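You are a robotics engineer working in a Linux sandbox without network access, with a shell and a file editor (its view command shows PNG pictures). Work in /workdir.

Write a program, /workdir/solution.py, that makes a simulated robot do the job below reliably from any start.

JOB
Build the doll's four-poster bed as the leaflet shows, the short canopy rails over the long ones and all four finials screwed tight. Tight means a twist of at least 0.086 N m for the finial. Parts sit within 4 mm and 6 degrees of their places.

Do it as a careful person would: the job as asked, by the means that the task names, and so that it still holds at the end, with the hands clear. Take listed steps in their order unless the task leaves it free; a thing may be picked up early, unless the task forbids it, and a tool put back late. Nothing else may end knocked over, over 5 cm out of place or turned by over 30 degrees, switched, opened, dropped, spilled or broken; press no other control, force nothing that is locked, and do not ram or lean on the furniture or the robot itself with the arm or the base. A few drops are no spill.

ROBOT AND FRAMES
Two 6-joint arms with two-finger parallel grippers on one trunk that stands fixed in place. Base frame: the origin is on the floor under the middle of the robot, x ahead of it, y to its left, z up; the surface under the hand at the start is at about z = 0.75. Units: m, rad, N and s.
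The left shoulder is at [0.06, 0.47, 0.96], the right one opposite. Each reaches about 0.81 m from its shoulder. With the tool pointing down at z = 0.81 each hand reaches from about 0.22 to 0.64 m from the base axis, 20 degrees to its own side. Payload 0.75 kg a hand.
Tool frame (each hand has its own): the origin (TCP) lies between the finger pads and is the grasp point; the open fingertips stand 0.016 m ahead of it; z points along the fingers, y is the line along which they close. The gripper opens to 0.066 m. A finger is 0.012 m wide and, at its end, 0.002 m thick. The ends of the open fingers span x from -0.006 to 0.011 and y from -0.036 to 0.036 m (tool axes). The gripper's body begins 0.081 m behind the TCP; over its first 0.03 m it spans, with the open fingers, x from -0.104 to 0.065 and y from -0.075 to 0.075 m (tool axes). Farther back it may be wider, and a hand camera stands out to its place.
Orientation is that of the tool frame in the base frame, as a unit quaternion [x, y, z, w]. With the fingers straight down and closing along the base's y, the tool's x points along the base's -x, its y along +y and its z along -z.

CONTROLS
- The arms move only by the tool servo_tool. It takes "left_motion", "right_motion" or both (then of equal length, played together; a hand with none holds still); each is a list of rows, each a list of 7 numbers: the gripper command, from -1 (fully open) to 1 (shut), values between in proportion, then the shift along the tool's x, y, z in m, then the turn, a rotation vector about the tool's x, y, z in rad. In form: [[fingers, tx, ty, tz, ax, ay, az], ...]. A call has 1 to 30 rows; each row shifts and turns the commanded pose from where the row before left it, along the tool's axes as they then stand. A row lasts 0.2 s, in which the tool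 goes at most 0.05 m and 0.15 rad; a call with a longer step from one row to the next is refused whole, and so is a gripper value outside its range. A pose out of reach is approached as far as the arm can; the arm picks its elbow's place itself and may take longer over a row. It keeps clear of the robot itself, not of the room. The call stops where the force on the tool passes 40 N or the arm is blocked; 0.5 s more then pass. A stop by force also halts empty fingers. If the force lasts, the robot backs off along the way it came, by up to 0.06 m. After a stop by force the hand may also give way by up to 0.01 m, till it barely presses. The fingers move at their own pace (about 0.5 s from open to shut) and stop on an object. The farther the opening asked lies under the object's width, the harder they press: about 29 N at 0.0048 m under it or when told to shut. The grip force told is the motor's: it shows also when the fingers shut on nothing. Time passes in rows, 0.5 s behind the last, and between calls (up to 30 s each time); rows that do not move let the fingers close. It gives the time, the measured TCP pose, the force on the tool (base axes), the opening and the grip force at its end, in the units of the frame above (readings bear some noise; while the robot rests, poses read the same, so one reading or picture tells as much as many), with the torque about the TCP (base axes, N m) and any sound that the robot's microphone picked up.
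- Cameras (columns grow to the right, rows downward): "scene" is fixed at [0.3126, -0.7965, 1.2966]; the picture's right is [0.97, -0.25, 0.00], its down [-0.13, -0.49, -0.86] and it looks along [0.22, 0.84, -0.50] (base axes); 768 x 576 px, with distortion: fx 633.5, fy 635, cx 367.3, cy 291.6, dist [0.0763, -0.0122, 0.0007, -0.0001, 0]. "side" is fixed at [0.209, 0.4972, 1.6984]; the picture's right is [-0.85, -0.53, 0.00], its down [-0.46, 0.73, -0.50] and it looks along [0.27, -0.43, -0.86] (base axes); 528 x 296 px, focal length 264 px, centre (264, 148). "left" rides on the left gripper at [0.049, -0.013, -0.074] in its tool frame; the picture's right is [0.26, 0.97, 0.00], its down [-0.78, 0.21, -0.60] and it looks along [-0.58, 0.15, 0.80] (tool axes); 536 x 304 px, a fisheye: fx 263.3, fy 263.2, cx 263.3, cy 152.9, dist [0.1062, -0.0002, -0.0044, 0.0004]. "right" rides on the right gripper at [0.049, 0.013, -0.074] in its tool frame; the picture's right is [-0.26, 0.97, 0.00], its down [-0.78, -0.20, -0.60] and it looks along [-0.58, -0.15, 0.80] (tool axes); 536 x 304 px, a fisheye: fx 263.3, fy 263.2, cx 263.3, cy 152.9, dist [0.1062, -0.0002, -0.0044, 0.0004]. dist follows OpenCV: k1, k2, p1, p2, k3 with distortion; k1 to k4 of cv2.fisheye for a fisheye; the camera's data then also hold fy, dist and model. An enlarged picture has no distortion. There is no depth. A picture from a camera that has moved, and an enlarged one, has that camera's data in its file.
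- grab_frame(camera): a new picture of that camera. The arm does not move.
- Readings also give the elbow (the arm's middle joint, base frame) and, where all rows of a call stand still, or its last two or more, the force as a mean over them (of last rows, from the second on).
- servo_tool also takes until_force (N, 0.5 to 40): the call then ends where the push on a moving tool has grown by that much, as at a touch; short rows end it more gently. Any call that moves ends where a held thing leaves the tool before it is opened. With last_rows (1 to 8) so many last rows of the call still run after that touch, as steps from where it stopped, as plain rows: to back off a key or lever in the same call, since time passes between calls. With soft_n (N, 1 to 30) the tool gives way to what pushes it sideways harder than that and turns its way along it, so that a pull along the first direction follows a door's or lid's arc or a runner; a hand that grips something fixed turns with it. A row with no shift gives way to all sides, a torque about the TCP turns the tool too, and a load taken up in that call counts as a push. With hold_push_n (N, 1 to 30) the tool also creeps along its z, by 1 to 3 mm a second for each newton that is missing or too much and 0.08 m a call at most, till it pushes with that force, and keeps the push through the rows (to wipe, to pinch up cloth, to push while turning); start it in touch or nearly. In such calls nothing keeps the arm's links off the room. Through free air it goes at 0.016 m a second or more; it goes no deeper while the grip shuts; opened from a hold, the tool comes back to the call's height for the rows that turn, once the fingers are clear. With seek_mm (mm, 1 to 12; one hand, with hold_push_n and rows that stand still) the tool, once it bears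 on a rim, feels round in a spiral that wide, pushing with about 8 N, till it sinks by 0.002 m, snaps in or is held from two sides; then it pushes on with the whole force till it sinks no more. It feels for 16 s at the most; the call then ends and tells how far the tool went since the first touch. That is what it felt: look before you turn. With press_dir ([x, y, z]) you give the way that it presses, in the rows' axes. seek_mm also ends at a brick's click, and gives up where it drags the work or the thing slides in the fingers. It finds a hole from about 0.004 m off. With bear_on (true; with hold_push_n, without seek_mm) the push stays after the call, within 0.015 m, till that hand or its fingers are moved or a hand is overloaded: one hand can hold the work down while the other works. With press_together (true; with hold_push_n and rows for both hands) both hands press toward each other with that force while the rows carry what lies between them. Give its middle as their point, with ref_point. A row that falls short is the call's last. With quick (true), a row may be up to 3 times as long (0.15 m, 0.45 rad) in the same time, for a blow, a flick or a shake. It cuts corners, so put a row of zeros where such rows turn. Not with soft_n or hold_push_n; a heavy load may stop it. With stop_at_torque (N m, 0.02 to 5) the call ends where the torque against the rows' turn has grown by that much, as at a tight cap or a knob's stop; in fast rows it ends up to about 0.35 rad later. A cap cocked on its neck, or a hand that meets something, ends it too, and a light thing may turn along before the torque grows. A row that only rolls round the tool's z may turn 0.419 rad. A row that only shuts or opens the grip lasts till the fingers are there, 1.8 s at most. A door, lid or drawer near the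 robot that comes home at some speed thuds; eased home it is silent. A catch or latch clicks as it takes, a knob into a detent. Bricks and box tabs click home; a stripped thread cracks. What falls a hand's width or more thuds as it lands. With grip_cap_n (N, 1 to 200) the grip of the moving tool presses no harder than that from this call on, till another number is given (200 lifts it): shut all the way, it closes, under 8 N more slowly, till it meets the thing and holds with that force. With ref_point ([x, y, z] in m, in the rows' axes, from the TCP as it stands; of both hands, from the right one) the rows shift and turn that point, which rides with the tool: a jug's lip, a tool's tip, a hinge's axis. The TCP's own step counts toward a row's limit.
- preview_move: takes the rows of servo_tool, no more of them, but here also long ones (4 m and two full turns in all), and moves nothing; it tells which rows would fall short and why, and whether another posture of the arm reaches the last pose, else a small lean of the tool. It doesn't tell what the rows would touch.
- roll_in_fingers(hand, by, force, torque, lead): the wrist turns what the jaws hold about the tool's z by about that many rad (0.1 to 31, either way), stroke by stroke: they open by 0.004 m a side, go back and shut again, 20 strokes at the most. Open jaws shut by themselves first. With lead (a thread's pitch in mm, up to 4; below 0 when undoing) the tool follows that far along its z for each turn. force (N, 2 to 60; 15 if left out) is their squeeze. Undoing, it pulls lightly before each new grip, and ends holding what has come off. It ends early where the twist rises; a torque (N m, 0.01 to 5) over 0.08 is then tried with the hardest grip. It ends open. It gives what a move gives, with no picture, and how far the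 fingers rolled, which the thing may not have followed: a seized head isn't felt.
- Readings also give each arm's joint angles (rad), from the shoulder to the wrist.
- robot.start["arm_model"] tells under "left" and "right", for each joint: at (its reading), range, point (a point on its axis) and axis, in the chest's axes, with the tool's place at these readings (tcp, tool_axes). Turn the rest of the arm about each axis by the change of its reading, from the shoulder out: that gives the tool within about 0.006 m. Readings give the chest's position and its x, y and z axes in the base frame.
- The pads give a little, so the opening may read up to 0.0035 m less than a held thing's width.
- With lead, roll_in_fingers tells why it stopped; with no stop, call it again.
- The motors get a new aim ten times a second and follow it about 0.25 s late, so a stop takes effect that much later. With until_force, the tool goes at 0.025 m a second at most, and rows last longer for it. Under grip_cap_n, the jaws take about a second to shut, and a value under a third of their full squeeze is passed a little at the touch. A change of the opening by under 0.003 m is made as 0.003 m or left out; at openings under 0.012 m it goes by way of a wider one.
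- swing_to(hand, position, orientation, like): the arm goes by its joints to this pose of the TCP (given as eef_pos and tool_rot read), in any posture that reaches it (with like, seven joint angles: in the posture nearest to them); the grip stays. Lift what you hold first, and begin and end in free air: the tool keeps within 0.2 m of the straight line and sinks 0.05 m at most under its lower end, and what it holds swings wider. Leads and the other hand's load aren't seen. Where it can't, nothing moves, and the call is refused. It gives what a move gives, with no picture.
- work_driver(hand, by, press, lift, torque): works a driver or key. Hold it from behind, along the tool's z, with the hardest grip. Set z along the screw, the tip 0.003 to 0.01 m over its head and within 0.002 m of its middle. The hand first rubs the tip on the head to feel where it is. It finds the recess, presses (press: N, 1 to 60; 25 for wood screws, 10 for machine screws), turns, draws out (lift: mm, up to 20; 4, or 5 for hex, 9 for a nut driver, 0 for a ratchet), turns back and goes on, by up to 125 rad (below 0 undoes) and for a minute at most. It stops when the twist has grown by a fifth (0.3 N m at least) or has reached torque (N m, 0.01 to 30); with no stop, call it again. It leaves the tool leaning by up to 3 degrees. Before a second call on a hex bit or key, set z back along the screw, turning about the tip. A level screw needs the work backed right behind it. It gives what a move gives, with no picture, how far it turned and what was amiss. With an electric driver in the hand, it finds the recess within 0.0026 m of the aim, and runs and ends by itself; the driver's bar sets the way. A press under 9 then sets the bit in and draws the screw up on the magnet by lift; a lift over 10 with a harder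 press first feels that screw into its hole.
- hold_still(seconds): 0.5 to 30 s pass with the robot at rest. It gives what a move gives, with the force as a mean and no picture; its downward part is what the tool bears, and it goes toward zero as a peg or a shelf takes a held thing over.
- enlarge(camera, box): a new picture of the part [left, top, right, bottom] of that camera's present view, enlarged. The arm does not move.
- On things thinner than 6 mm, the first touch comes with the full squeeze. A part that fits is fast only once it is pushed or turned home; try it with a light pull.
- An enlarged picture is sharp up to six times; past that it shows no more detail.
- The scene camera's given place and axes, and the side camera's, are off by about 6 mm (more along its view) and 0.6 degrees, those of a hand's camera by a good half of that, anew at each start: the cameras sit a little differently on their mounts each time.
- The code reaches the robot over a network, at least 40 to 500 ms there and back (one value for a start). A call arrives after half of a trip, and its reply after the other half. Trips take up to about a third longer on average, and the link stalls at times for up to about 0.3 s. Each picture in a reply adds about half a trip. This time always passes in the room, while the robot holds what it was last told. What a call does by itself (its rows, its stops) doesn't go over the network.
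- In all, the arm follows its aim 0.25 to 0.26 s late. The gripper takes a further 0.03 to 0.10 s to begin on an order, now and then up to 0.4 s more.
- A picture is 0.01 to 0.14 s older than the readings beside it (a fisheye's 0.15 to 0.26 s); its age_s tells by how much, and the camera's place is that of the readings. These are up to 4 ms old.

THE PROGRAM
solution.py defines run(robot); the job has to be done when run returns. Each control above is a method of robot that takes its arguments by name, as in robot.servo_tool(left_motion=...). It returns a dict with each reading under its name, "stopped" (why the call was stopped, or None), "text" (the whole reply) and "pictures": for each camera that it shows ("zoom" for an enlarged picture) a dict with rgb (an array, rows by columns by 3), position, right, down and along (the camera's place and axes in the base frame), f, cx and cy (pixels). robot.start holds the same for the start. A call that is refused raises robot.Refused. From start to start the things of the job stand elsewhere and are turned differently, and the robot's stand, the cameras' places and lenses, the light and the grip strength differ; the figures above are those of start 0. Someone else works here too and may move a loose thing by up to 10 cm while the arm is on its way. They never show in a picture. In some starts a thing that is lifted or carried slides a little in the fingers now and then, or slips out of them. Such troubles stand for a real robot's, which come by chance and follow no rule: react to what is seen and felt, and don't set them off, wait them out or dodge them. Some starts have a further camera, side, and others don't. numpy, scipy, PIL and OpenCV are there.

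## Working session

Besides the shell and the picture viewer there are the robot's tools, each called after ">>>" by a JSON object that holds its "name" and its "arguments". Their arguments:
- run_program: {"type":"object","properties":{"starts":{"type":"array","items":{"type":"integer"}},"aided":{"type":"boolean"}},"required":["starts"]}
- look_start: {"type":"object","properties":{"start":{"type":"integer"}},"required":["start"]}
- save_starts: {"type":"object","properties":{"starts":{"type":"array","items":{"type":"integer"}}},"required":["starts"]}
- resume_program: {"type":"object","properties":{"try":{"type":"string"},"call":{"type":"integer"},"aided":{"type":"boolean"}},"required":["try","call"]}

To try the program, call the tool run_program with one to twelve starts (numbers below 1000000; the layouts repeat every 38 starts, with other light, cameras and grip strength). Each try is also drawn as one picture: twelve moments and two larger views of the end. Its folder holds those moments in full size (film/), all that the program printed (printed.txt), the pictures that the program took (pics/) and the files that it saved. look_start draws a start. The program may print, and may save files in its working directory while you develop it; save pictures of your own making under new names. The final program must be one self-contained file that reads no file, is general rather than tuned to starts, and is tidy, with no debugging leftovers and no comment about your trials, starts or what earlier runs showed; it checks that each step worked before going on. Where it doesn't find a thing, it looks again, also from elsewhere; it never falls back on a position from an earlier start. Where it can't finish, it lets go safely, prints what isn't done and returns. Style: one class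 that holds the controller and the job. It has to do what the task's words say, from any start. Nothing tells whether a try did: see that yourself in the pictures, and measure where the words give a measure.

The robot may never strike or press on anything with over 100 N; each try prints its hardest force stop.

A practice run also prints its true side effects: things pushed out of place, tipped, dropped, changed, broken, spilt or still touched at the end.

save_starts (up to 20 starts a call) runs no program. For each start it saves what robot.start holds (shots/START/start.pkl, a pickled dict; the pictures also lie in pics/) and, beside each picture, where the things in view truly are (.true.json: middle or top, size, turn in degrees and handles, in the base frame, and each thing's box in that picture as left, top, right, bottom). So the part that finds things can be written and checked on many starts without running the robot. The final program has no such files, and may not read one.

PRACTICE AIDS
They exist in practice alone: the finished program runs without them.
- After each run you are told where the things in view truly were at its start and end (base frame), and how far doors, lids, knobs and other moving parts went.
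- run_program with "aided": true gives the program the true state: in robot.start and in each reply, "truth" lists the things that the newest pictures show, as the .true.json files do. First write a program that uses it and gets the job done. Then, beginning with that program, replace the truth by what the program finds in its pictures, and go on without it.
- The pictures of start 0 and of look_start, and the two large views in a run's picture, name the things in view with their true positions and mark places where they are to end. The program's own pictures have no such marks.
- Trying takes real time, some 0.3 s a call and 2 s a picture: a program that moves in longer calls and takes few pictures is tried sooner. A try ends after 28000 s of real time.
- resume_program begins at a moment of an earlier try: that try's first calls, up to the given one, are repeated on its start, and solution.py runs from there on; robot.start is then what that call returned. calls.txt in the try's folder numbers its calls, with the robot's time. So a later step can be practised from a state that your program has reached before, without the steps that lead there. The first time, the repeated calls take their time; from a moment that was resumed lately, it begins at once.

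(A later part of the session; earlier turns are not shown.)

>>> {"name": "run_program", "arguments": {"starts": [224,225,226,227,228,229,230,231,232,233,235,238]}}

```text
start 224: the program ran to its end; ended at 1606 s after 802 calls; force stops 0; side effects: none; picture: runs/045_start224/film.png
truly, at the start (base frame, m): doll bed frame middle [0.511, -0.029, 0.78], turned -84.0 degrees; bed slat middle [0.325, 0.264, 0.771], turned -89.0 degrees; bed slat middle [0.383, 0.265, 0.771], turned -89.0 degrees; bed slat middle [0.441, 0.266, 0.771], turned -89.0 degrees; bed slat middle [0.499, 0.267, 0.771], turned -89.0 degrees; doll bed headboard middle [0.45, -0.31, 0.811], turned -90.0 degrees; doll bed footboard middle [0.45, -0.4, 0.793], turned -90.0 degrees; bedpost middle [0.585, -0.271, 0.853], turned -90.0 degrees; bedpost middle [0.585, -0.327, 0.853], turned -90.0 degrees; bedpost middle [0.585, -0.383, 0.853], turned -90.0 degrees; bedpost middle [0.585, -0.439, 0.853], turned -90.0 degrees; long canopy rail middle [0.3, -0.04, 0.77], turned -91.0 degrees; short canopy rail middle [0.555, 0.268, 0.77], turned -89.0 degrees; long canopy rail middle [0.352, -0.04, 0.77], turned -91.0 degrees; short canopy rail middle [0.609, 0.269, 0.77], turned -89.0 degrees; finial middle [0.365, -0.283, 0.768], turned 22.0 degrees
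truly, at the end (base frame, m): doll bed frame middle [0.513, -0.031, 0.78], turned -84.0 degrees; bed slat middle [0.51, -0.002, 0.805], turned -174.0 degrees; bed slat middle [0.516, -0.06, 0.805], turned -174.0 degrees; bed slat middle [0.504, 0.055, 0.805], turned 6.0 degrees; bed slat middle [0.522, -0.117, 0.805], turned -174.0 degrees; doll bed headboard middle [0.499, 0.103, 0.845], turned 96.0 degrees; doll bed footboard middle [0.526, -0.166, 0.827], turned -84.0 degrees; bedpost middle [0.606, -0.158, 0.887], turned 6.0 degrees; bedpost middle [0.447, -0.174, 0.888], turned 5.0 degrees; bedpost middle [0.419, 0.094, 0.887], turned -84.0 degrees; bedpost middle [0.579, 0.111, 0.887], turned -84.0 degrees; long canopy rail middle [0.433, -0.04, 0.962], turned -84.0 degrees; short canopy rail middle [0.527, -0.166, 0.97], turned -174.0 degrees; long canopy rail middle [0.592, -0.024, 0.962], turned -84.0 degrees; short canopy rail middle [0.499, 0.103, 0.97], turned 6.0 degrees; finial middle [0.579, 0.111, 0.993], turned 110.0 degrees
Setback while trying to fit a finial: the right arm fell short: out of reach
Setback while trying to fit a finial: the right arm fell short: out of reach
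Setback while trying to fit a finial: the right arm fell short: out of reach
Setback while trying to fit a finial: the right arm fell short: out of reach
Setback while trying to fit a finial: the right arm fell short: out of reach
Setback while trying to fit a finial: the right arm fell short: out of reach
Not done: fit a finial; tighten a finial; tighten a finial; tighten a finial; tighten a finial; check the finished bed

start 225: the program ran to its end; ended at 2735 s after 1227 calls; force stops 0; side effects: none; picture: runs/045_start225/film.png
truly, at the start (base frame, m): doll bed frame middle [0.497, -0.048, 0.78], turned -89.0 degrees; bed slat middle [0.323, 0.279, 0.771], turned -93.0 degrees; bed slat middle [0.381, 0.276, 0.771], turned -93.0 degrees; bed slat middle [0.439, 0.272, 0.771], turned -93.0 degrees; bed slat middle [0.496, 0.269, 0.771], turned -93.0 degrees; doll bed headboard middle [0.445, -0.313, 0.811], turned -88.0 degrees; doll bed footboard middle [0.448, -0.403, 0.793], turned -88.0 degrees; bedpost middle [0.579, -0.27, 0.853], turned -88.0 degrees; bedpost middle [0.581, -0.326, 0.853], turned -88.0 degrees; bedpost middle [0.582, -0.382, 0.853], turned -88.0 degrees; bedpost middle [0.584, -0.438, 0.853], turned -88.0 degrees; long canopy rail middle [0.302, -0.036, 0.77], turned -90.0 degrees; short canopy rail middle [0.552, 0.266, 0.77], turned -93.0 degrees; long canopy rail middle [0.354, -0.037, 0.77], turned -90.0 degrees; short canopy rail middle [0.606, 0.263, 0.77], turned -93.0 degrees; finial middle [0.356, -0.257, 0.768], turned 43.0 degrees
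truly, at the end (base frame, m): doll bed frame middle [0.499, -0.048, 0.78], turned -90.0 degrees; bed slat middle [0.5, -0.134, 0.805], turned 0.0 degrees; bed slat middle [0.499, 0.039, 0.805], turned 0.0 degrees; bed slat middle [0.5, -0.019, 0.805], turned 0.0 degrees; bed slat middle [0.5, -0.077, 0.805], turned 0.0 degrees; doll bed headboard middle [0.499, 0.087, 0.845], turned 90.0 degrees; doll bed footboard middle [0.5, -0.183, 0.827], turned -90.0 degrees; bedpost middle [0.58, -0.182, 0.887], turned 0.0 degrees; bedpost middle [0.42, -0.183, 0.888], turned -2.0 degrees; bedpost middle [0.42, 0.087, 0.888], turned -91.0 degrees; bedpost middle [0.579, 0.087, 0.888], turned -92.0 degrees; long canopy rail middle [0.58, -0.047, 0.962], turned -89.0 degrees; short canopy rail middle [0.5, -0.182, 0.97], turned -180.0 degrees; long canopy rail middle [0.42, -0.048, 0.962], turned -90.0 degrees; short canopy rail middle [0.499, 0.087, 0.97], turned 1.0 degrees; finial middle [0.42, -0.183, 0.987], turned -162.0 degrees
Setback while trying to fit a slat: the slat does not sit in its place
Setback while trying to fit a finial: the finial has slid in the fingers

start 226: the program ran to its end; ended at 2789 s after 1193 calls; force stops 0; side effects: none; picture: runs/045_start226/film.png
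truly, at the start (base frame, m): doll bed frame middle [0.525, 0.03, 0.78], turned -93.0 degrees; bed slat middle [0.324, 0.362, 0.771], turned -91.0 degrees; bed slat middle [0.382, 0.36, 0.771], turned -91.0 degrees; bed slat middle [0.44, 0.359, 0.771], turned -91.0 degrees; bed slat middle [0.498, 0.357, 0.771], turned -91.0 degrees; doll bed headboard middle [0.45, -0.21, 0.811], turned -90.0 degrees; doll bed footboard middle [0.45, -0.3, 0.793], turned -90.0 degrees; bedpost middle [0.585, -0.171, 0.853], turned -90.0 degrees; bedpost middle [0.585, -0.227, 0.853], turned -90.0 degrees; bedpost middle [0.585, -0.283, 0.853], turned -90.0 degrees; bedpost middle [0.585, -0.339, 0.853], turned -90.0 degrees; long canopy rail middle [0.321, 0.061, 0.77], turned -84.0 degrees; short canopy rail middle [0.554, 0.356, 0.77], turned -91.0 degrees; long canopy rail middle [0.372, 0.067, 0.77], turned -84.0 degrees; short canopy rail middle [0.608, 0.355, 0.77], turned -91.0 degrees; finial middle [0.287, -0.156, 0.76], turned -173.0 degrees
truly, at the end (base frame, m): doll bed frame middle [0.525, 0.025, 0.78], turned -97.0 degrees; bed slat middle [0.529, 0.053, 0.805], turned 173.0 degrees; bed slat middle [0.536, 0.111, 0.805], turned -7.0 degrees; bed slat middle [0.522, -0.004, 0.805], turned -7.0 degrees; bed slat middle [0.514, -0.061, 0.805], turned 173.0 degrees; doll bed headboard middle [0.543, 0.158, 0.845], turned 83.0 degrees; doll bed footboard middle [0.508, -0.109, 0.827], turned -97.0 degrees; bedpost middle [0.587, -0.12, 0.887], turned -101.0 degrees; bedpost middle [0.428, -0.099, 0.887], turned -98.0 degrees; bedpost middle [0.463, 0.169, 0.887], turned -100.0 degrees; bedpost middle [0.622, 0.148, 0.887], turned -10.0 degrees; long canopy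 rail middle [0.604, 0.015, 0.962], turned -97.0 degrees; short canopy rail middle [0.508, -0.11, 0.97], turned 173.0 degrees; long canopy rail middle [0.446, 0.035, 0.962], turned -97.0 degrees; short canopy rail middle [0.543, 0.159, 0.97], turned -8.0 degrees; finial middle [0.428, -0.099, 0.987], turned -178.0 degrees
Setback while trying to fit a finial: the finial is not where it was

start 227: the program ran to its end; ended at 2579 s after 1124 calls; force stops 0; side effects: none; picture: runs/045_start227/film.png
truly, at the start (base frame, m): doll bed frame middle [0.533, 0.053, 0.78], turned -91.0 degrees; bed slat middle [0.321, 0.344, 0.771], turned -92.0 degrees; bed slat middle [0.379, 0.342, 0.771], turned -92.0 degrees; bed slat middle [0.437, 0.34, 0.771], turned -92.0 degrees; bed slat middle [0.495, 0.338, 0.771], turned -92.0 degrees; doll bed headboard middle [0.45, -0.21, 0.811], turned -90.0 degrees; doll bed footboard middle [0.45, -0.3, 0.793], turned -90.0 degrees; bedpost middle [0.585, -0.171, 0.853], turned -90.0 degrees; bedpost middle [0.585, -0.227, 0.853], turned -90.0 degrees; bedpost middle [0.585, -0.283, 0.853], turned -90.0 degrees; bedpost middle [0.585, -0.339, 0.853], turned -90.0 degrees; long canopy rail middle [0.314, 0.041, 0.77], turned -84.0 degrees; short canopy rail middle [0.551, 0.336, 0.77], turned -92.0 degrees; long canopy rail middle [0.365, 0.047, 0.77], turned -84.0 degrees; short canopy rail middle [0.605, 0.334, 0.77], turned -92.0 degrees; finial middle [0.409, -0.15, 0.768], turned -67.0 degrees
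truly, at the end (base frame, m): doll bed frame middle [0.535, 0.052, 0.78], turned -91.0 degrees; bed slat middle [0.536, 0.081, 0.805], turned 179.0 degrees; bed slat middle [0.537, 0.138, 0.805], turned -1.0 degrees; bed slat middle [0.534, 0.023, 0.805], turned -1.0 degrees; bed slat middle [0.533, -0.035, 0.805], turned -1.0 degrees; doll bed headboard middle [0.538, 0.187, 0.845], turned 89.0 degrees; doll bed footboard middle [0.531, -0.083, 0.827], turned -91.0 degrees; bedpost middle [0.618, 0.184, 0.887], turned -2.0 degrees; bedpost middle [0.611, -0.085, 0.887], turned -3.0 degrees; bedpost middle [0.451, -0.081, 0.888], turned -95.0 degrees; bedpost middle [0.458, 0.189, 0.887], turned -4.0 degrees; long canopy rail middle [0.614, 0.05, 0.962], turned -91.0 degrees; short canopy rail middle [0.53, -0.083, 0.97], turned -2.0 degrees; long canopy rail middle [0.454, 0.055, 0.962], turned -92.0 degrees; short canopy rail middle [0.538, 0.186, 0.97], turned -2.0 degrees; finial middle [0.458, 0.189, 0.987], turned -158.0 degrees

start 228: the program ran to its end; ended at 2241 s after 1114 calls; force stops 0; side effects: none; picture: runs/045_start228/film.png
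truly, at the start (base frame, m): doll bed frame middle [0.512, 0.051, 0.78], turned -94.0 degrees; bed slat middle [0.326, 0.361, 0.771], turned -94.0 degrees; bed slat middle [0.384, 0.357, 0.771], turned -94.0 degrees; bed slat middle [0.442, 0.353, 0.771], turned -94.0 degrees; bed slat middle [0.5, 0.349, 0.771], turned -94.0 degrees; doll bed headboard middle [0.45, -0.21, 0.811], turned -90.0 degrees; doll bed footboard middle [0.45, -0.3, 0.793], turned -90.0 degrees; bedpost middle [0.585, -0.171, 0.853], turned -90.0 degrees; bedpost middle [0.585, -0.227, 0.853], turned -90.0 degrees; bedpost middle [0.585, -0.283, 0.853], turned -90.0 degrees; bedpost middle [0.585, -0.339, 0.853], turned -90.0 degrees; long canopy rail middle [0.305, 0.044, 0.77], turned -94.0 degrees; short canopy rail middle [0.556, 0.345, 0.77], turned -94.0 degrees; long canopy rail middle [0.356, 0.04, 0.77], turned -94.0 degrees; short canopy rail middle [0.61, 0.342, 0.77], turned -94.0 degrees; finial middle [0.335, -0.171, 0.771], turned -90.0 degrees
truly, at the end (base frame, m): doll bed frame middle [0.511, 0.058, 0.78], turned -99.0 degrees; bed slat middle [0.507, 0.029, 0.805], turned 171.0 degrees; bed slat middle [0.524, 0.144, 0.805], turned -9.0 degrees; bed slat middle [0.516, 0.086, 0.805], turned -9.0 degrees; bed slat middle [0.498, -0.028, 0.805], turned -9.0 degrees; doll bed headboard middle [0.531, 0.191, 0.845], turned 81.0 degrees; doll bed footboard middle [0.491, -0.076, 0.827], turned -99.0 degrees; bedpost middle [0.57, -0.088, 0.887], turned -12.0 degrees; bedpost middle [0.411, -0.063, 0.887], turned -11.0 degrees; bedpost middle [0.452, 0.203, 0.887], turned -11.0 degrees; bedpost middle [0.61, 0.179, 0.887], turned -12.0 degrees; long canopy rail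 middle [0.59, 0.046, 0.962], turned -98.0 degrees; short canopy rail middle [0.532, 0.191, 0.97], turned -8.0 degrees; long canopy rail middle [0.431, 0.069, 0.962], turned -99.0 degrees; short canopy rail middle [0.491, -0.076, 0.97], turned 171.0 degrees; finial middle [0.61, 0.179, 0.987], turned -98.0 degrees

start 229: the program ran to its end; ended at 2921 s after 1184 calls; force stops 0; side effects: none; picture: runs/045_start229/film.png
truly, at the start (base frame, m): doll bed frame middle [0.523, -0.042, 0.78], turned -94.0 degrees; bed slat middle [0.328, 0.24, 0.771], turned -88.0 degrees; bed slat middle [0.386, 0.242, 0.771], turned -88.0 degrees; bed slat middle [0.444, 0.245, 0.771], turned -88.0 degrees; bed slat middle [0.502, 0.247, 0.771], turned -88.0 degrees; doll bed headboard middle [0.45, -0.31, 0.811], turned -90.0 degrees; doll bed footboard middle [0.45, -0.4, 0.793], turned -90.0 degrees; bedpost middle [0.585, -0.271, 0.853], turned -90.0 degrees; bedpost middle [0.585, -0.327, 0.853], turned -90.0 degrees; bedpost middle [0.585, -0.383, 0.853], turned -90.0 degrees; bedpost middle [0.585, -0.439, 0.853], turned -90.0 degrees; long canopy rail middle [0.306, -0.05, 0.77], turned -90.0 degrees; short canopy rail middle [0.557, 0.249, 0.77], turned -88.0 degrees; long canopy rail middle [0.358, -0.05, 0.77], turned -90.0 degrees; short canopy rail middle [0.611, 0.252, 0.77], turned -88.0 degrees; finial middle [0.407, -0.194, 0.76], turned -104.0 degrees
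truly, at the end (base frame, m): doll bed frame middle [0.521, -0.04, 0.78], turned -94.0 degrees; bed slat middle [0.523, -0.012, 0.805], turned 176.0 degrees; bed slat middle [0.527, 0.046, 0.805], turned 176.0 degrees; bed slat middle [0.515, -0.127, 0.805], turned 176.0 degrees; bed slat middle [0.519, -0.069, 0.805], turned 176.0 degrees; doll bed headboard middle [0.531, 0.094, 0.845], turned 86.0 degrees; doll bed footboard middle [0.51, -0.175, 0.827], turned -94.0 degrees; bedpost middle [0.451, 0.1, 0.887], turned -7.0 degrees; bedpost middle [0.431, -0.169, 0.887], turned -8.0 degrees; bedpost middle [0.61, 0.088, 0.887], turned -7.0 degrees; bedpost middle [0.59, -0.181, 0.887], turned -97.0 degrees; long canopy rail middle [0.441, -0.035, 0.962], turned -94.0 degrees; short canopy rail middle [0.51, -0.175, 0.97], turned 175.0 degrees; long canopy rail middle [0.6, -0.046, 0.962], turned -94.0 degrees; short canopy rail middle [0.53, 0.094, 0.97], turned -4.0 degrees; finial middle [0.431, -0.169, 0.987], turned -92.0 degrees

start 230: the program ran to its end; ended at 2674 s after 1246 calls; force stops 0; side effects: none; picture: runs/045_start230/film.png
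truly, at the start (base frame, m): doll bed frame middle [0.519, -0.052, 0.78], turned -85.0 degrees; bed slat middle [0.321, 0.245, 0.771], turned -90.0 degrees; bed slat middle [0.379, 0.245, 0.771], turned -90.0 degrees; bed slat middle [0.437, 0.245, 0.771], turned -90.0 degrees; bed slat middle [0.495, 0.245, 0.771], turned -90.0 degrees; doll bed headboard middle [0.45, -0.31, 0.811], turned -90.0 degrees; doll bed footboard middle [0.45, -0.4, 0.793], turned -90.0 degrees; bedpost middle [0.585, -0.271, 0.853], turned -90.0 degrees; bedpost middle [0.585, -0.327, 0.853], turned -90.0 degrees; bedpost middle [0.585, -0.383, 0.853], turned -90.0 degrees; bedpost middle [0.585, -0.439, 0.853], turned -90.0 degrees; long canopy rail middle [0.32, -0.047, 0.77], turned -93.0 degrees; short canopy rail middle [0.551, 0.245, 0.77], turned -90.0 degrees; long canopy rail middle [0.372, -0.05, 0.77], turned -93.0 degrees; short canopy rail middle [0.605, 0.245, 0.77], turned -90.0 degrees; finial middle [0.291, -0.241, 0.76], turned -108.0 degrees
truly, at the end (base frame, m): doll bed frame middle [0.521, -0.049, 0.78], turned -89.0 degrees; bed slat middle [0.521, -0.02, 0.805], turned -179.0 degrees; bed slat middle [0.52, 0.038, 0.805], turned -179.0 degrees; bed slat middle [0.522, -0.136, 0.805], turned -179.0 degrees; bed slat middle [0.522, -0.078, 0.805], turned -179.0 degrees; doll bed headboard middle [0.52, 0.086, 0.845], turned 91.0 degrees; doll bed footboard middle [0.523, -0.184, 0.827], turned -89.0 degrees; bedpost middle [0.603, -0.183, 0.887], turned -92.0 degrees; bedpost middle [0.443, -0.185, 0.887], turned -1.0 degrees; bedpost middle [0.44, 0.085, 0.887], turned -91.0 degrees; bedpost middle [0.6, 0.087, 0.887], turned -93.0 degrees; long canopy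 rail middle [0.601, -0.047, 0.962], turned -89.0 degrees; short canopy rail middle [0.523, -0.184, 0.97], turned -180.0 degrees; long canopy rail middle [0.441, -0.05, 0.962], turned -90.0 degrees; short canopy rail middle [0.52, 0.086, 0.97], turned 1.0 degrees; finial middle [0.443, -0.185, 0.987], turned -175.0 degrees
Setback while trying to fit a finial: the finial has slid in the fingers

start 231: the program ran to its end; ended at 2740 s after 1102 calls; force stops 0; side effects: none; picture: runs/045_start231/film.png
truly, at the start (base frame, m): doll bed frame middle [0.514, -0.069, 0.78], turned -88.0 degrees; bed slat middle [0.319, 0.235, 0.771], turned -87.0 degrees; bed slat middle [0.376, 0.238, 0.771], turned -87.0 degrees; bed slat middle [0.434, 0.242, 0.771], turned -87.0 degrees; bed slat middle [0.492, 0.245, 0.771], turned -87.0 degrees; doll bed headboard middle [0.45, -0.31, 0.811], turned -90.0 degrees; doll bed footboard middle [0.45, -0.4, 0.793], turned -90.0 degrees; bedpost middle [0.585, -0.271, 0.853], turned -90.0 degrees; bedpost middle [0.585, -0.327, 0.853], turned -90.0 degrees; bedpost middle [0.585, -0.383, 0.853], turned -90.0 degrees; bedpost middle [0.585, -0.439, 0.853], turned -90.0 degrees; long canopy rail middle [0.31, -0.054, 0.77], turned -95.0 degrees; short canopy rail middle [0.548, 0.249, 0.77], turned -87.0 degrees; long canopy rail middle [0.361, -0.059, 0.77], turned -95.0 degrees; short canopy rail middle [0.602, 0.252, 0.77], turned -87.0 degrees; finial middle [0.307, -0.25, 0.768], turned 55.0 degrees
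truly, at the end (base frame, m): doll bed frame middle [0.516, -0.075, 0.78], turned -89.0 degrees; bed slat middle [0.515, -0.045, 0.805], turned -179.0 degrees; bed slat middle [0.515, 0.012, 0.805], turned -179.0 degrees; bed slat middle [0.517, -0.161, 0.805], turned -179.0 degrees; bed slat middle [0.516, -0.103, 0.805], turned 1.0 degrees; doll bed headboard middle [0.513, 0.06, 0.845], turned 91.0 degrees; doll bed footboard middle [0.518, -0.209, 0.827], turned -89.0 degrees; bedpost middle [0.437, -0.211, 0.887], turned -91.0 degrees; bedpost middle [0.598, -0.208, 0.887], turned 178.0 degrees; bedpost middle [0.434, 0.059, 0.887], turned -89.0 degrees; bedpost middle [0.593, 0.061, 0.887], turned -91.0 degrees; long canopy rail middle [0.436, -0.076, 0.962], turned -89.0 degrees; short canopy rail middle [0.518, -0.209, 0.97], turned -179.0 degrees; long canopy rail middle [0.595, -0.073, 0.962], turned -89.0 degrees; short canopy rail middle [0.513, 0.06, 0.97], turned 1.0 degrees; finial middle [0.593, 0.061, 0.987], turned -118.0 degrees

start 232: the program ran to its end; ended at 2448 s after 1272 calls; force stops 0; side effects: none; picture: runs/045_start232/film.png
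truly, at the start (base frame, m): doll bed frame middle [0.528, 0.053, 0.78], turned 92.0 degrees; bed slat middle [0.318, 0.356, 0.771], turned -94.0 degrees; bed slat middle [0.376, 0.352, 0.771], turned -94.0 degrees; bed slat middle [0.434, 0.347, 0.771], turned -94.0 degrees; bed slat middle [0.492, 0.343, 0.771], turned -94.0 degrees; doll bed headboard middle [0.45, -0.21, 0.811], turned -90.0 degrees; doll bed footboard middle [0.45, -0.3, 0.793], turned -90.0 degrees; bedpost middle [0.585, -0.171, 0.853], turned -90.0 degrees; bedpost middle [0.585, -0.227, 0.853], turned -90.0 degrees; bedpost middle [0.585, -0.283, 0.853], turned -90.0 degrees; bedpost middle [0.585, -0.339, 0.853], turned -90.0 degrees; long canopy rail middle [0.31, 0.044, 0.77], turned -94.0 degrees; short canopy rail middle [0.548, 0.338, 0.77], turned -94.0 degrees; long canopy rail middle [0.362, 0.04, 0.77], turned -94.0 degrees; short canopy rail middle [0.602, 0.334, 0.77], turned -94.0 degrees; finial middle [0.335, -0.171, 0.771], turned -90.0 degrees
truly, at the end (base frame, m): doll bed frame middle [0.528, 0.056, 0.78], turned 93.0 degrees; bed slat middle [0.53, 0.027, 0.805], turned -177.0 degrees; bed slat middle [0.524, 0.143, 0.805], turned 3.0 degrees; bed slat middle [0.528, 0.085, 0.805], turned 3.0 degrees; bed slat middle [0.533, -0.031, 0.805], turned -177.0 degrees; doll bed headboard middle [0.522, 0.191, 0.845], turned 93.0 degrees; doll bed footboard middle [0.535, -0.079, 0.827], turned -87.0 degrees; bedpost middle [0.615, -0.075, 0.887], turned -90.0 degrees; bedpost middle [0.602, 0.194, 0.888], turned 0.0 degrees; bedpost middle [0.455, -0.083, 0.887], turned -89.0 degrees; bedpost middle [0.442, 0.187, 0.887], turned -90.0 degrees; long canopy rail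 middle [0.448, 0.052, 0.962], turned 93.0 degrees; short canopy rail middle [0.522, 0.191, 0.97], turned 3.0 degrees; long canopy rail middle [0.608, 0.06, 0.962], turned -87.0 degrees; short canopy rail middle [0.534, -0.079, 0.97], turned -178.0 degrees; finial middle [0.602, 0.194, 0.987], turned -93.0 degrees
Setback while trying to fit a long rail: the left arm fell short: stopped in row 9 (left hand): the held thing left the tool; the commanded pose is now the measured one

start 233: the program ran to its end; ended at 2606 s after 1259 calls; force stops 0; side effects: none; picture: runs/045_start233/film.png
truly, at the start (base frame, m): doll bed frame middle [0.516, 0.106, 0.78], turned -84.0 degrees; bed slat middle [0.326, 0.406, 0.771], turned -93.0 degrees; bed slat middle [0.383, 0.403, 0.771], turned -93.0 degrees; bed slat middle [0.441, 0.4, 0.771], turned -93.0 degrees; bed slat middle [0.499, 0.396, 0.771], turned -93.0 degrees; doll bed headboard middle [0.45, -0.16, 0.811], turned -90.0 degrees; doll bed footboard middle [0.45, -0.25, 0.793], turned -90.0 degrees; bedpost middle [0.585, -0.121, 0.853], turned -90.0 degrees; bedpost middle [0.585, -0.177, 0.853], turned -90.0 degrees; bedpost middle [0.585, -0.233, 0.853], turned -90.0 degrees; bedpost middle [0.585, -0.289, 0.853], turned -90.0 degrees; long canopy rail middle [0.314, 0.094, 0.77], turned -89.0 degrees; short canopy rail middle [0.555, 0.393, 0.77], turned -93.0 degrees; long canopy rail middle [0.366, 0.094, 0.77], turned -89.0 degrees; short canopy rail middle [0.609, 0.39, 0.77], turned -93.0 degrees; finial middle [0.335, -0.121, 0.771], turned -90.0 degrees
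truly, at the end (base frame, m): doll bed frame middle [0.507, 0.102, 0.78], turned -90.0 degrees; bed slat middle [0.508, 0.073, 0.805], turned -180.0 degrees; bed slat middle [0.506, 0.189, 0.805], turned 0.0 degrees; bed slat middle [0.507, 0.131, 0.805], turned 1.0 degrees; bed slat middle [0.508, 0.015, 0.805], turned 0.0 degrees; doll bed headboard middle [0.506, 0.237, 0.845], turned 90.0 degrees; doll bed footboard middle [0.508, -0.033, 0.827], turned -90.0 degrees; bedpost middle [0.428, -0.034, 0.887], turned -93.0 degrees; bedpost middle [0.588, -0.033, 0.888], turned 178.0 degrees; bedpost middle [0.586, 0.237, 0.888], turned -3.0 degrees; bedpost middle [0.426, 0.236, 0.887], turned -2.0 degrees; long canopy rail middle [0.587, 0.103, 0.962], turned -90.0 degrees; short canopy rail middle [0.506, 0.236, 0.97], turned 0.0 degrees; long canopy rail middle [0.427, 0.101, 0.962], turned -89.0 degrees; short canopy rail middle [0.507, -0.033, 0.97], turned -180.0 degrees; finial middle [0.586, 0.237, 0.987], turned -61.0 degrees

start 235: the program ran to its end; ended at 2771 s after 1204 calls; force stops 0; side effects: none; picture: runs/045_start235/film.png
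truly, at the start (base frame, m): doll bed frame middle [0.502, 0.06, 0.78], turned -92.0 degrees; bed slat middle [0.325, 0.378, 0.771], turned -96.0 degrees; bed slat middle [0.383, 0.372, 0.771], turned -96.0 degrees; bed slat middle [0.441, 0.366, 0.771], turned -96.0 degrees; bed slat middle [0.498, 0.36, 0.771], turned -96.0 degrees; doll bed headboard middle [0.45, -0.21, 0.811], turned -90.0 degrees; doll bed footboard middle [0.45, -0.3, 0.793], turned -90.0 degrees; bedpost middle [0.585, -0.171, 0.853], turned -90.0 degrees; bedpost middle [0.585, -0.227, 0.853], turned -90.0 degrees; bedpost middle [0.585, -0.283, 0.853], turned -90.0 degrees; bedpost middle [0.585, -0.339, 0.853], turned -90.0 degrees; long canopy rail middle [0.309, 0.056, 0.77], turned -87.0 degrees; short canopy rail middle [0.554, 0.354, 0.77], turned -96.0 degrees; long canopy rail middle [0.361, 0.059, 0.77], turned -87.0 degrees; short canopy rail middle [0.608, 0.349, 0.77], turned -96.0 degrees; finial middle [0.346, -0.153, 0.768], turned -16.0 degrees
truly, at the end (base frame, m): doll bed frame middle [0.501, 0.056, 0.78], turned -96.0 degrees; bed slat middle [0.492, -0.03, 0.805], turned 174.0 degrees; bed slat middle [0.498, 0.028, 0.805], turned 174.0 degrees; bed slat middle [0.503, 0.085, 0.805], turned -6.0 degrees; bed slat middle [0.51, 0.142, 0.805], turned -6.0 degrees; doll bed headboard middle [0.514, 0.19, 0.845], turned 84.0 degrees; doll bed footboard middle [0.487, -0.078, 0.827], turned -96.0 degrees; bedpost middle [0.594, 0.182, 0.887], turned -99.0 degrees; bedpost middle [0.407, -0.07, 0.887], turned -9.0 degrees; bedpost middle [0.566, -0.086, 0.887], turned -99.0 degrees; bedpost middle [0.435, 0.199, 0.887], turned -97.0 degrees; long canopy rail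 middle [0.421, 0.065, 0.962], turned -96.0 degrees; short canopy rail middle [0.514, 0.191, 0.97], turned -6.0 degrees; long canopy rail middle [0.581, 0.048, 0.962], turned -96.0 degrees; short canopy rail middle [0.487, -0.078, 0.97], turned 174.0 degrees; finial middle [0.594, 0.182, 0.987], turned -85.0 degrees
Setback while trying to fit a finial: the finial is not where it was

start 238: the program ran to its end; ended at 2814 s after 1307 calls; force stops 0; side effects: none; picture: runs/045_start238/film.png
truly, at the start (base frame, m): doll bed frame middle [0.534, -0.035, 0.78], turned -82.0 degrees; bed slat middle [0.323, 0.26, 0.771], turned -91.0 degrees; bed slat middle [0.381, 0.259, 0.771], turned -91.0 degrees; bed slat middle [0.439, 0.259, 0.771], turned -91.0 degrees; bed slat middle [0.497, 0.258, 0.771], turned -91.0 degrees; doll bed headboard middle [0.45, -0.31, 0.811], turned -90.0 degrees; doll bed footboard middle [0.45, -0.4, 0.793], turned -90.0 degrees; bedpost middle [0.585, -0.271, 0.853], turned -90.0 degrees; bedpost middle [0.585, -0.327, 0.853], turned -90.0 degrees; bedpost middle [0.585, -0.383, 0.853], turned -90.0 degrees; bedpost middle [0.585, -0.439, 0.853], turned -90.0 degrees; long canopy rail middle [0.315, -0.045, 0.77], turned -93.0 degrees; short canopy rail middle [0.553, 0.258, 0.77], turned -91.0 degrees; long canopy rail middle [0.367, -0.048, 0.77], turned -93.0 degrees; short canopy rail middle [0.607, 0.257, 0.77], turned -91.0 degrees; finial middle [0.319, -0.223, 0.76], turned 114.0 degrees
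truly, at the end (base frame, m): doll bed frame middle [0.537, -0.037, 0.78], turned -84.0 degrees; bed slat middle [0.54, -0.065, 0.805], turned 6.0 degrees; bed slat middle [0.528, 0.049, 0.805], turned -174.0 degrees; bed slat middle [0.546, -0.123, 0.805], turned -174.0 degrees; bed slat middle [0.534, -0.008, 0.805], turned 6.0 degrees; doll bed headboard middle [0.523, 0.098, 0.845], turned 96.0 degrees; doll bed footboard middle [0.551, -0.171, 0.827], turned -84.0 degrees; bedpost middle [0.631, -0.163, 0.887], turned 2.0 degrees; bedpost middle [0.471, -0.179, 0.887], turned 4.0 degrees; bedpost middle [0.443, 0.089, 0.887], turned -85.0 degrees; bedpost middle [0.603, 0.106, 0.887], turned -87.0 degrees; long canopy rail middle [0.616, -0.028, 0.962], turned -84.0 degrees; short canopy rail middle [0.552, -0.171, 0.97], turned -174.0 degrees; long canopy rail middle [0.457, -0.045, 0.962], turned -84.0 degrees; short canopy rail middle [0.523, 0.098, 0.97], turned 6.0 degrees; finial middle [0.471, -0.179, 0.987], turned -79.0 degrees
```

```bash
cd /workdir && ls && ls runs | tail -30 && cmp solution.py keep/final_v13.py && echo same && du -sh /workdir && ls runs/045_start224 && cat runs/045_start224/printed.txt
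```

```text
__pycache__
dev
keep
ov
pics
runs
shots
solution.py
src
st
start0
tmp
tools
042_start208
042_start209
042_start210
042_start211
043_start200
043_start205
044_start212
044_start213
044_start214
044_start215
044_start216
044_start217
044_start218
044_start219
044_start220
044_start221
044_start222
044_start223
045_start224
045_start225
045_start226
045_start227
045_start228
045_start229
045_start230
045_start231
045_start232
045_start233
045_start235
045_start238
same
3.1G	/workdir
calls.txt
film
film.png
pics
printed.txt
solution.py
Setback while trying to fit a finial: the right arm fell short: out of reach
Setback while trying to fit a finial: the right arm fell short: out of reach
Setback while trying to fit a finial: the right arm fell short: out of reach
Setback while trying to fit a finial: the right arm fell short: out of reach
Setback while trying to fit a finial: the right arm fell short: out of reach
Setback while trying to fit a finial: the right arm fell short: out of reach
Not done: fit a finial; tighten a finial; tighten a finial; tighten a finial; tighten a finial; check the finished bed
```

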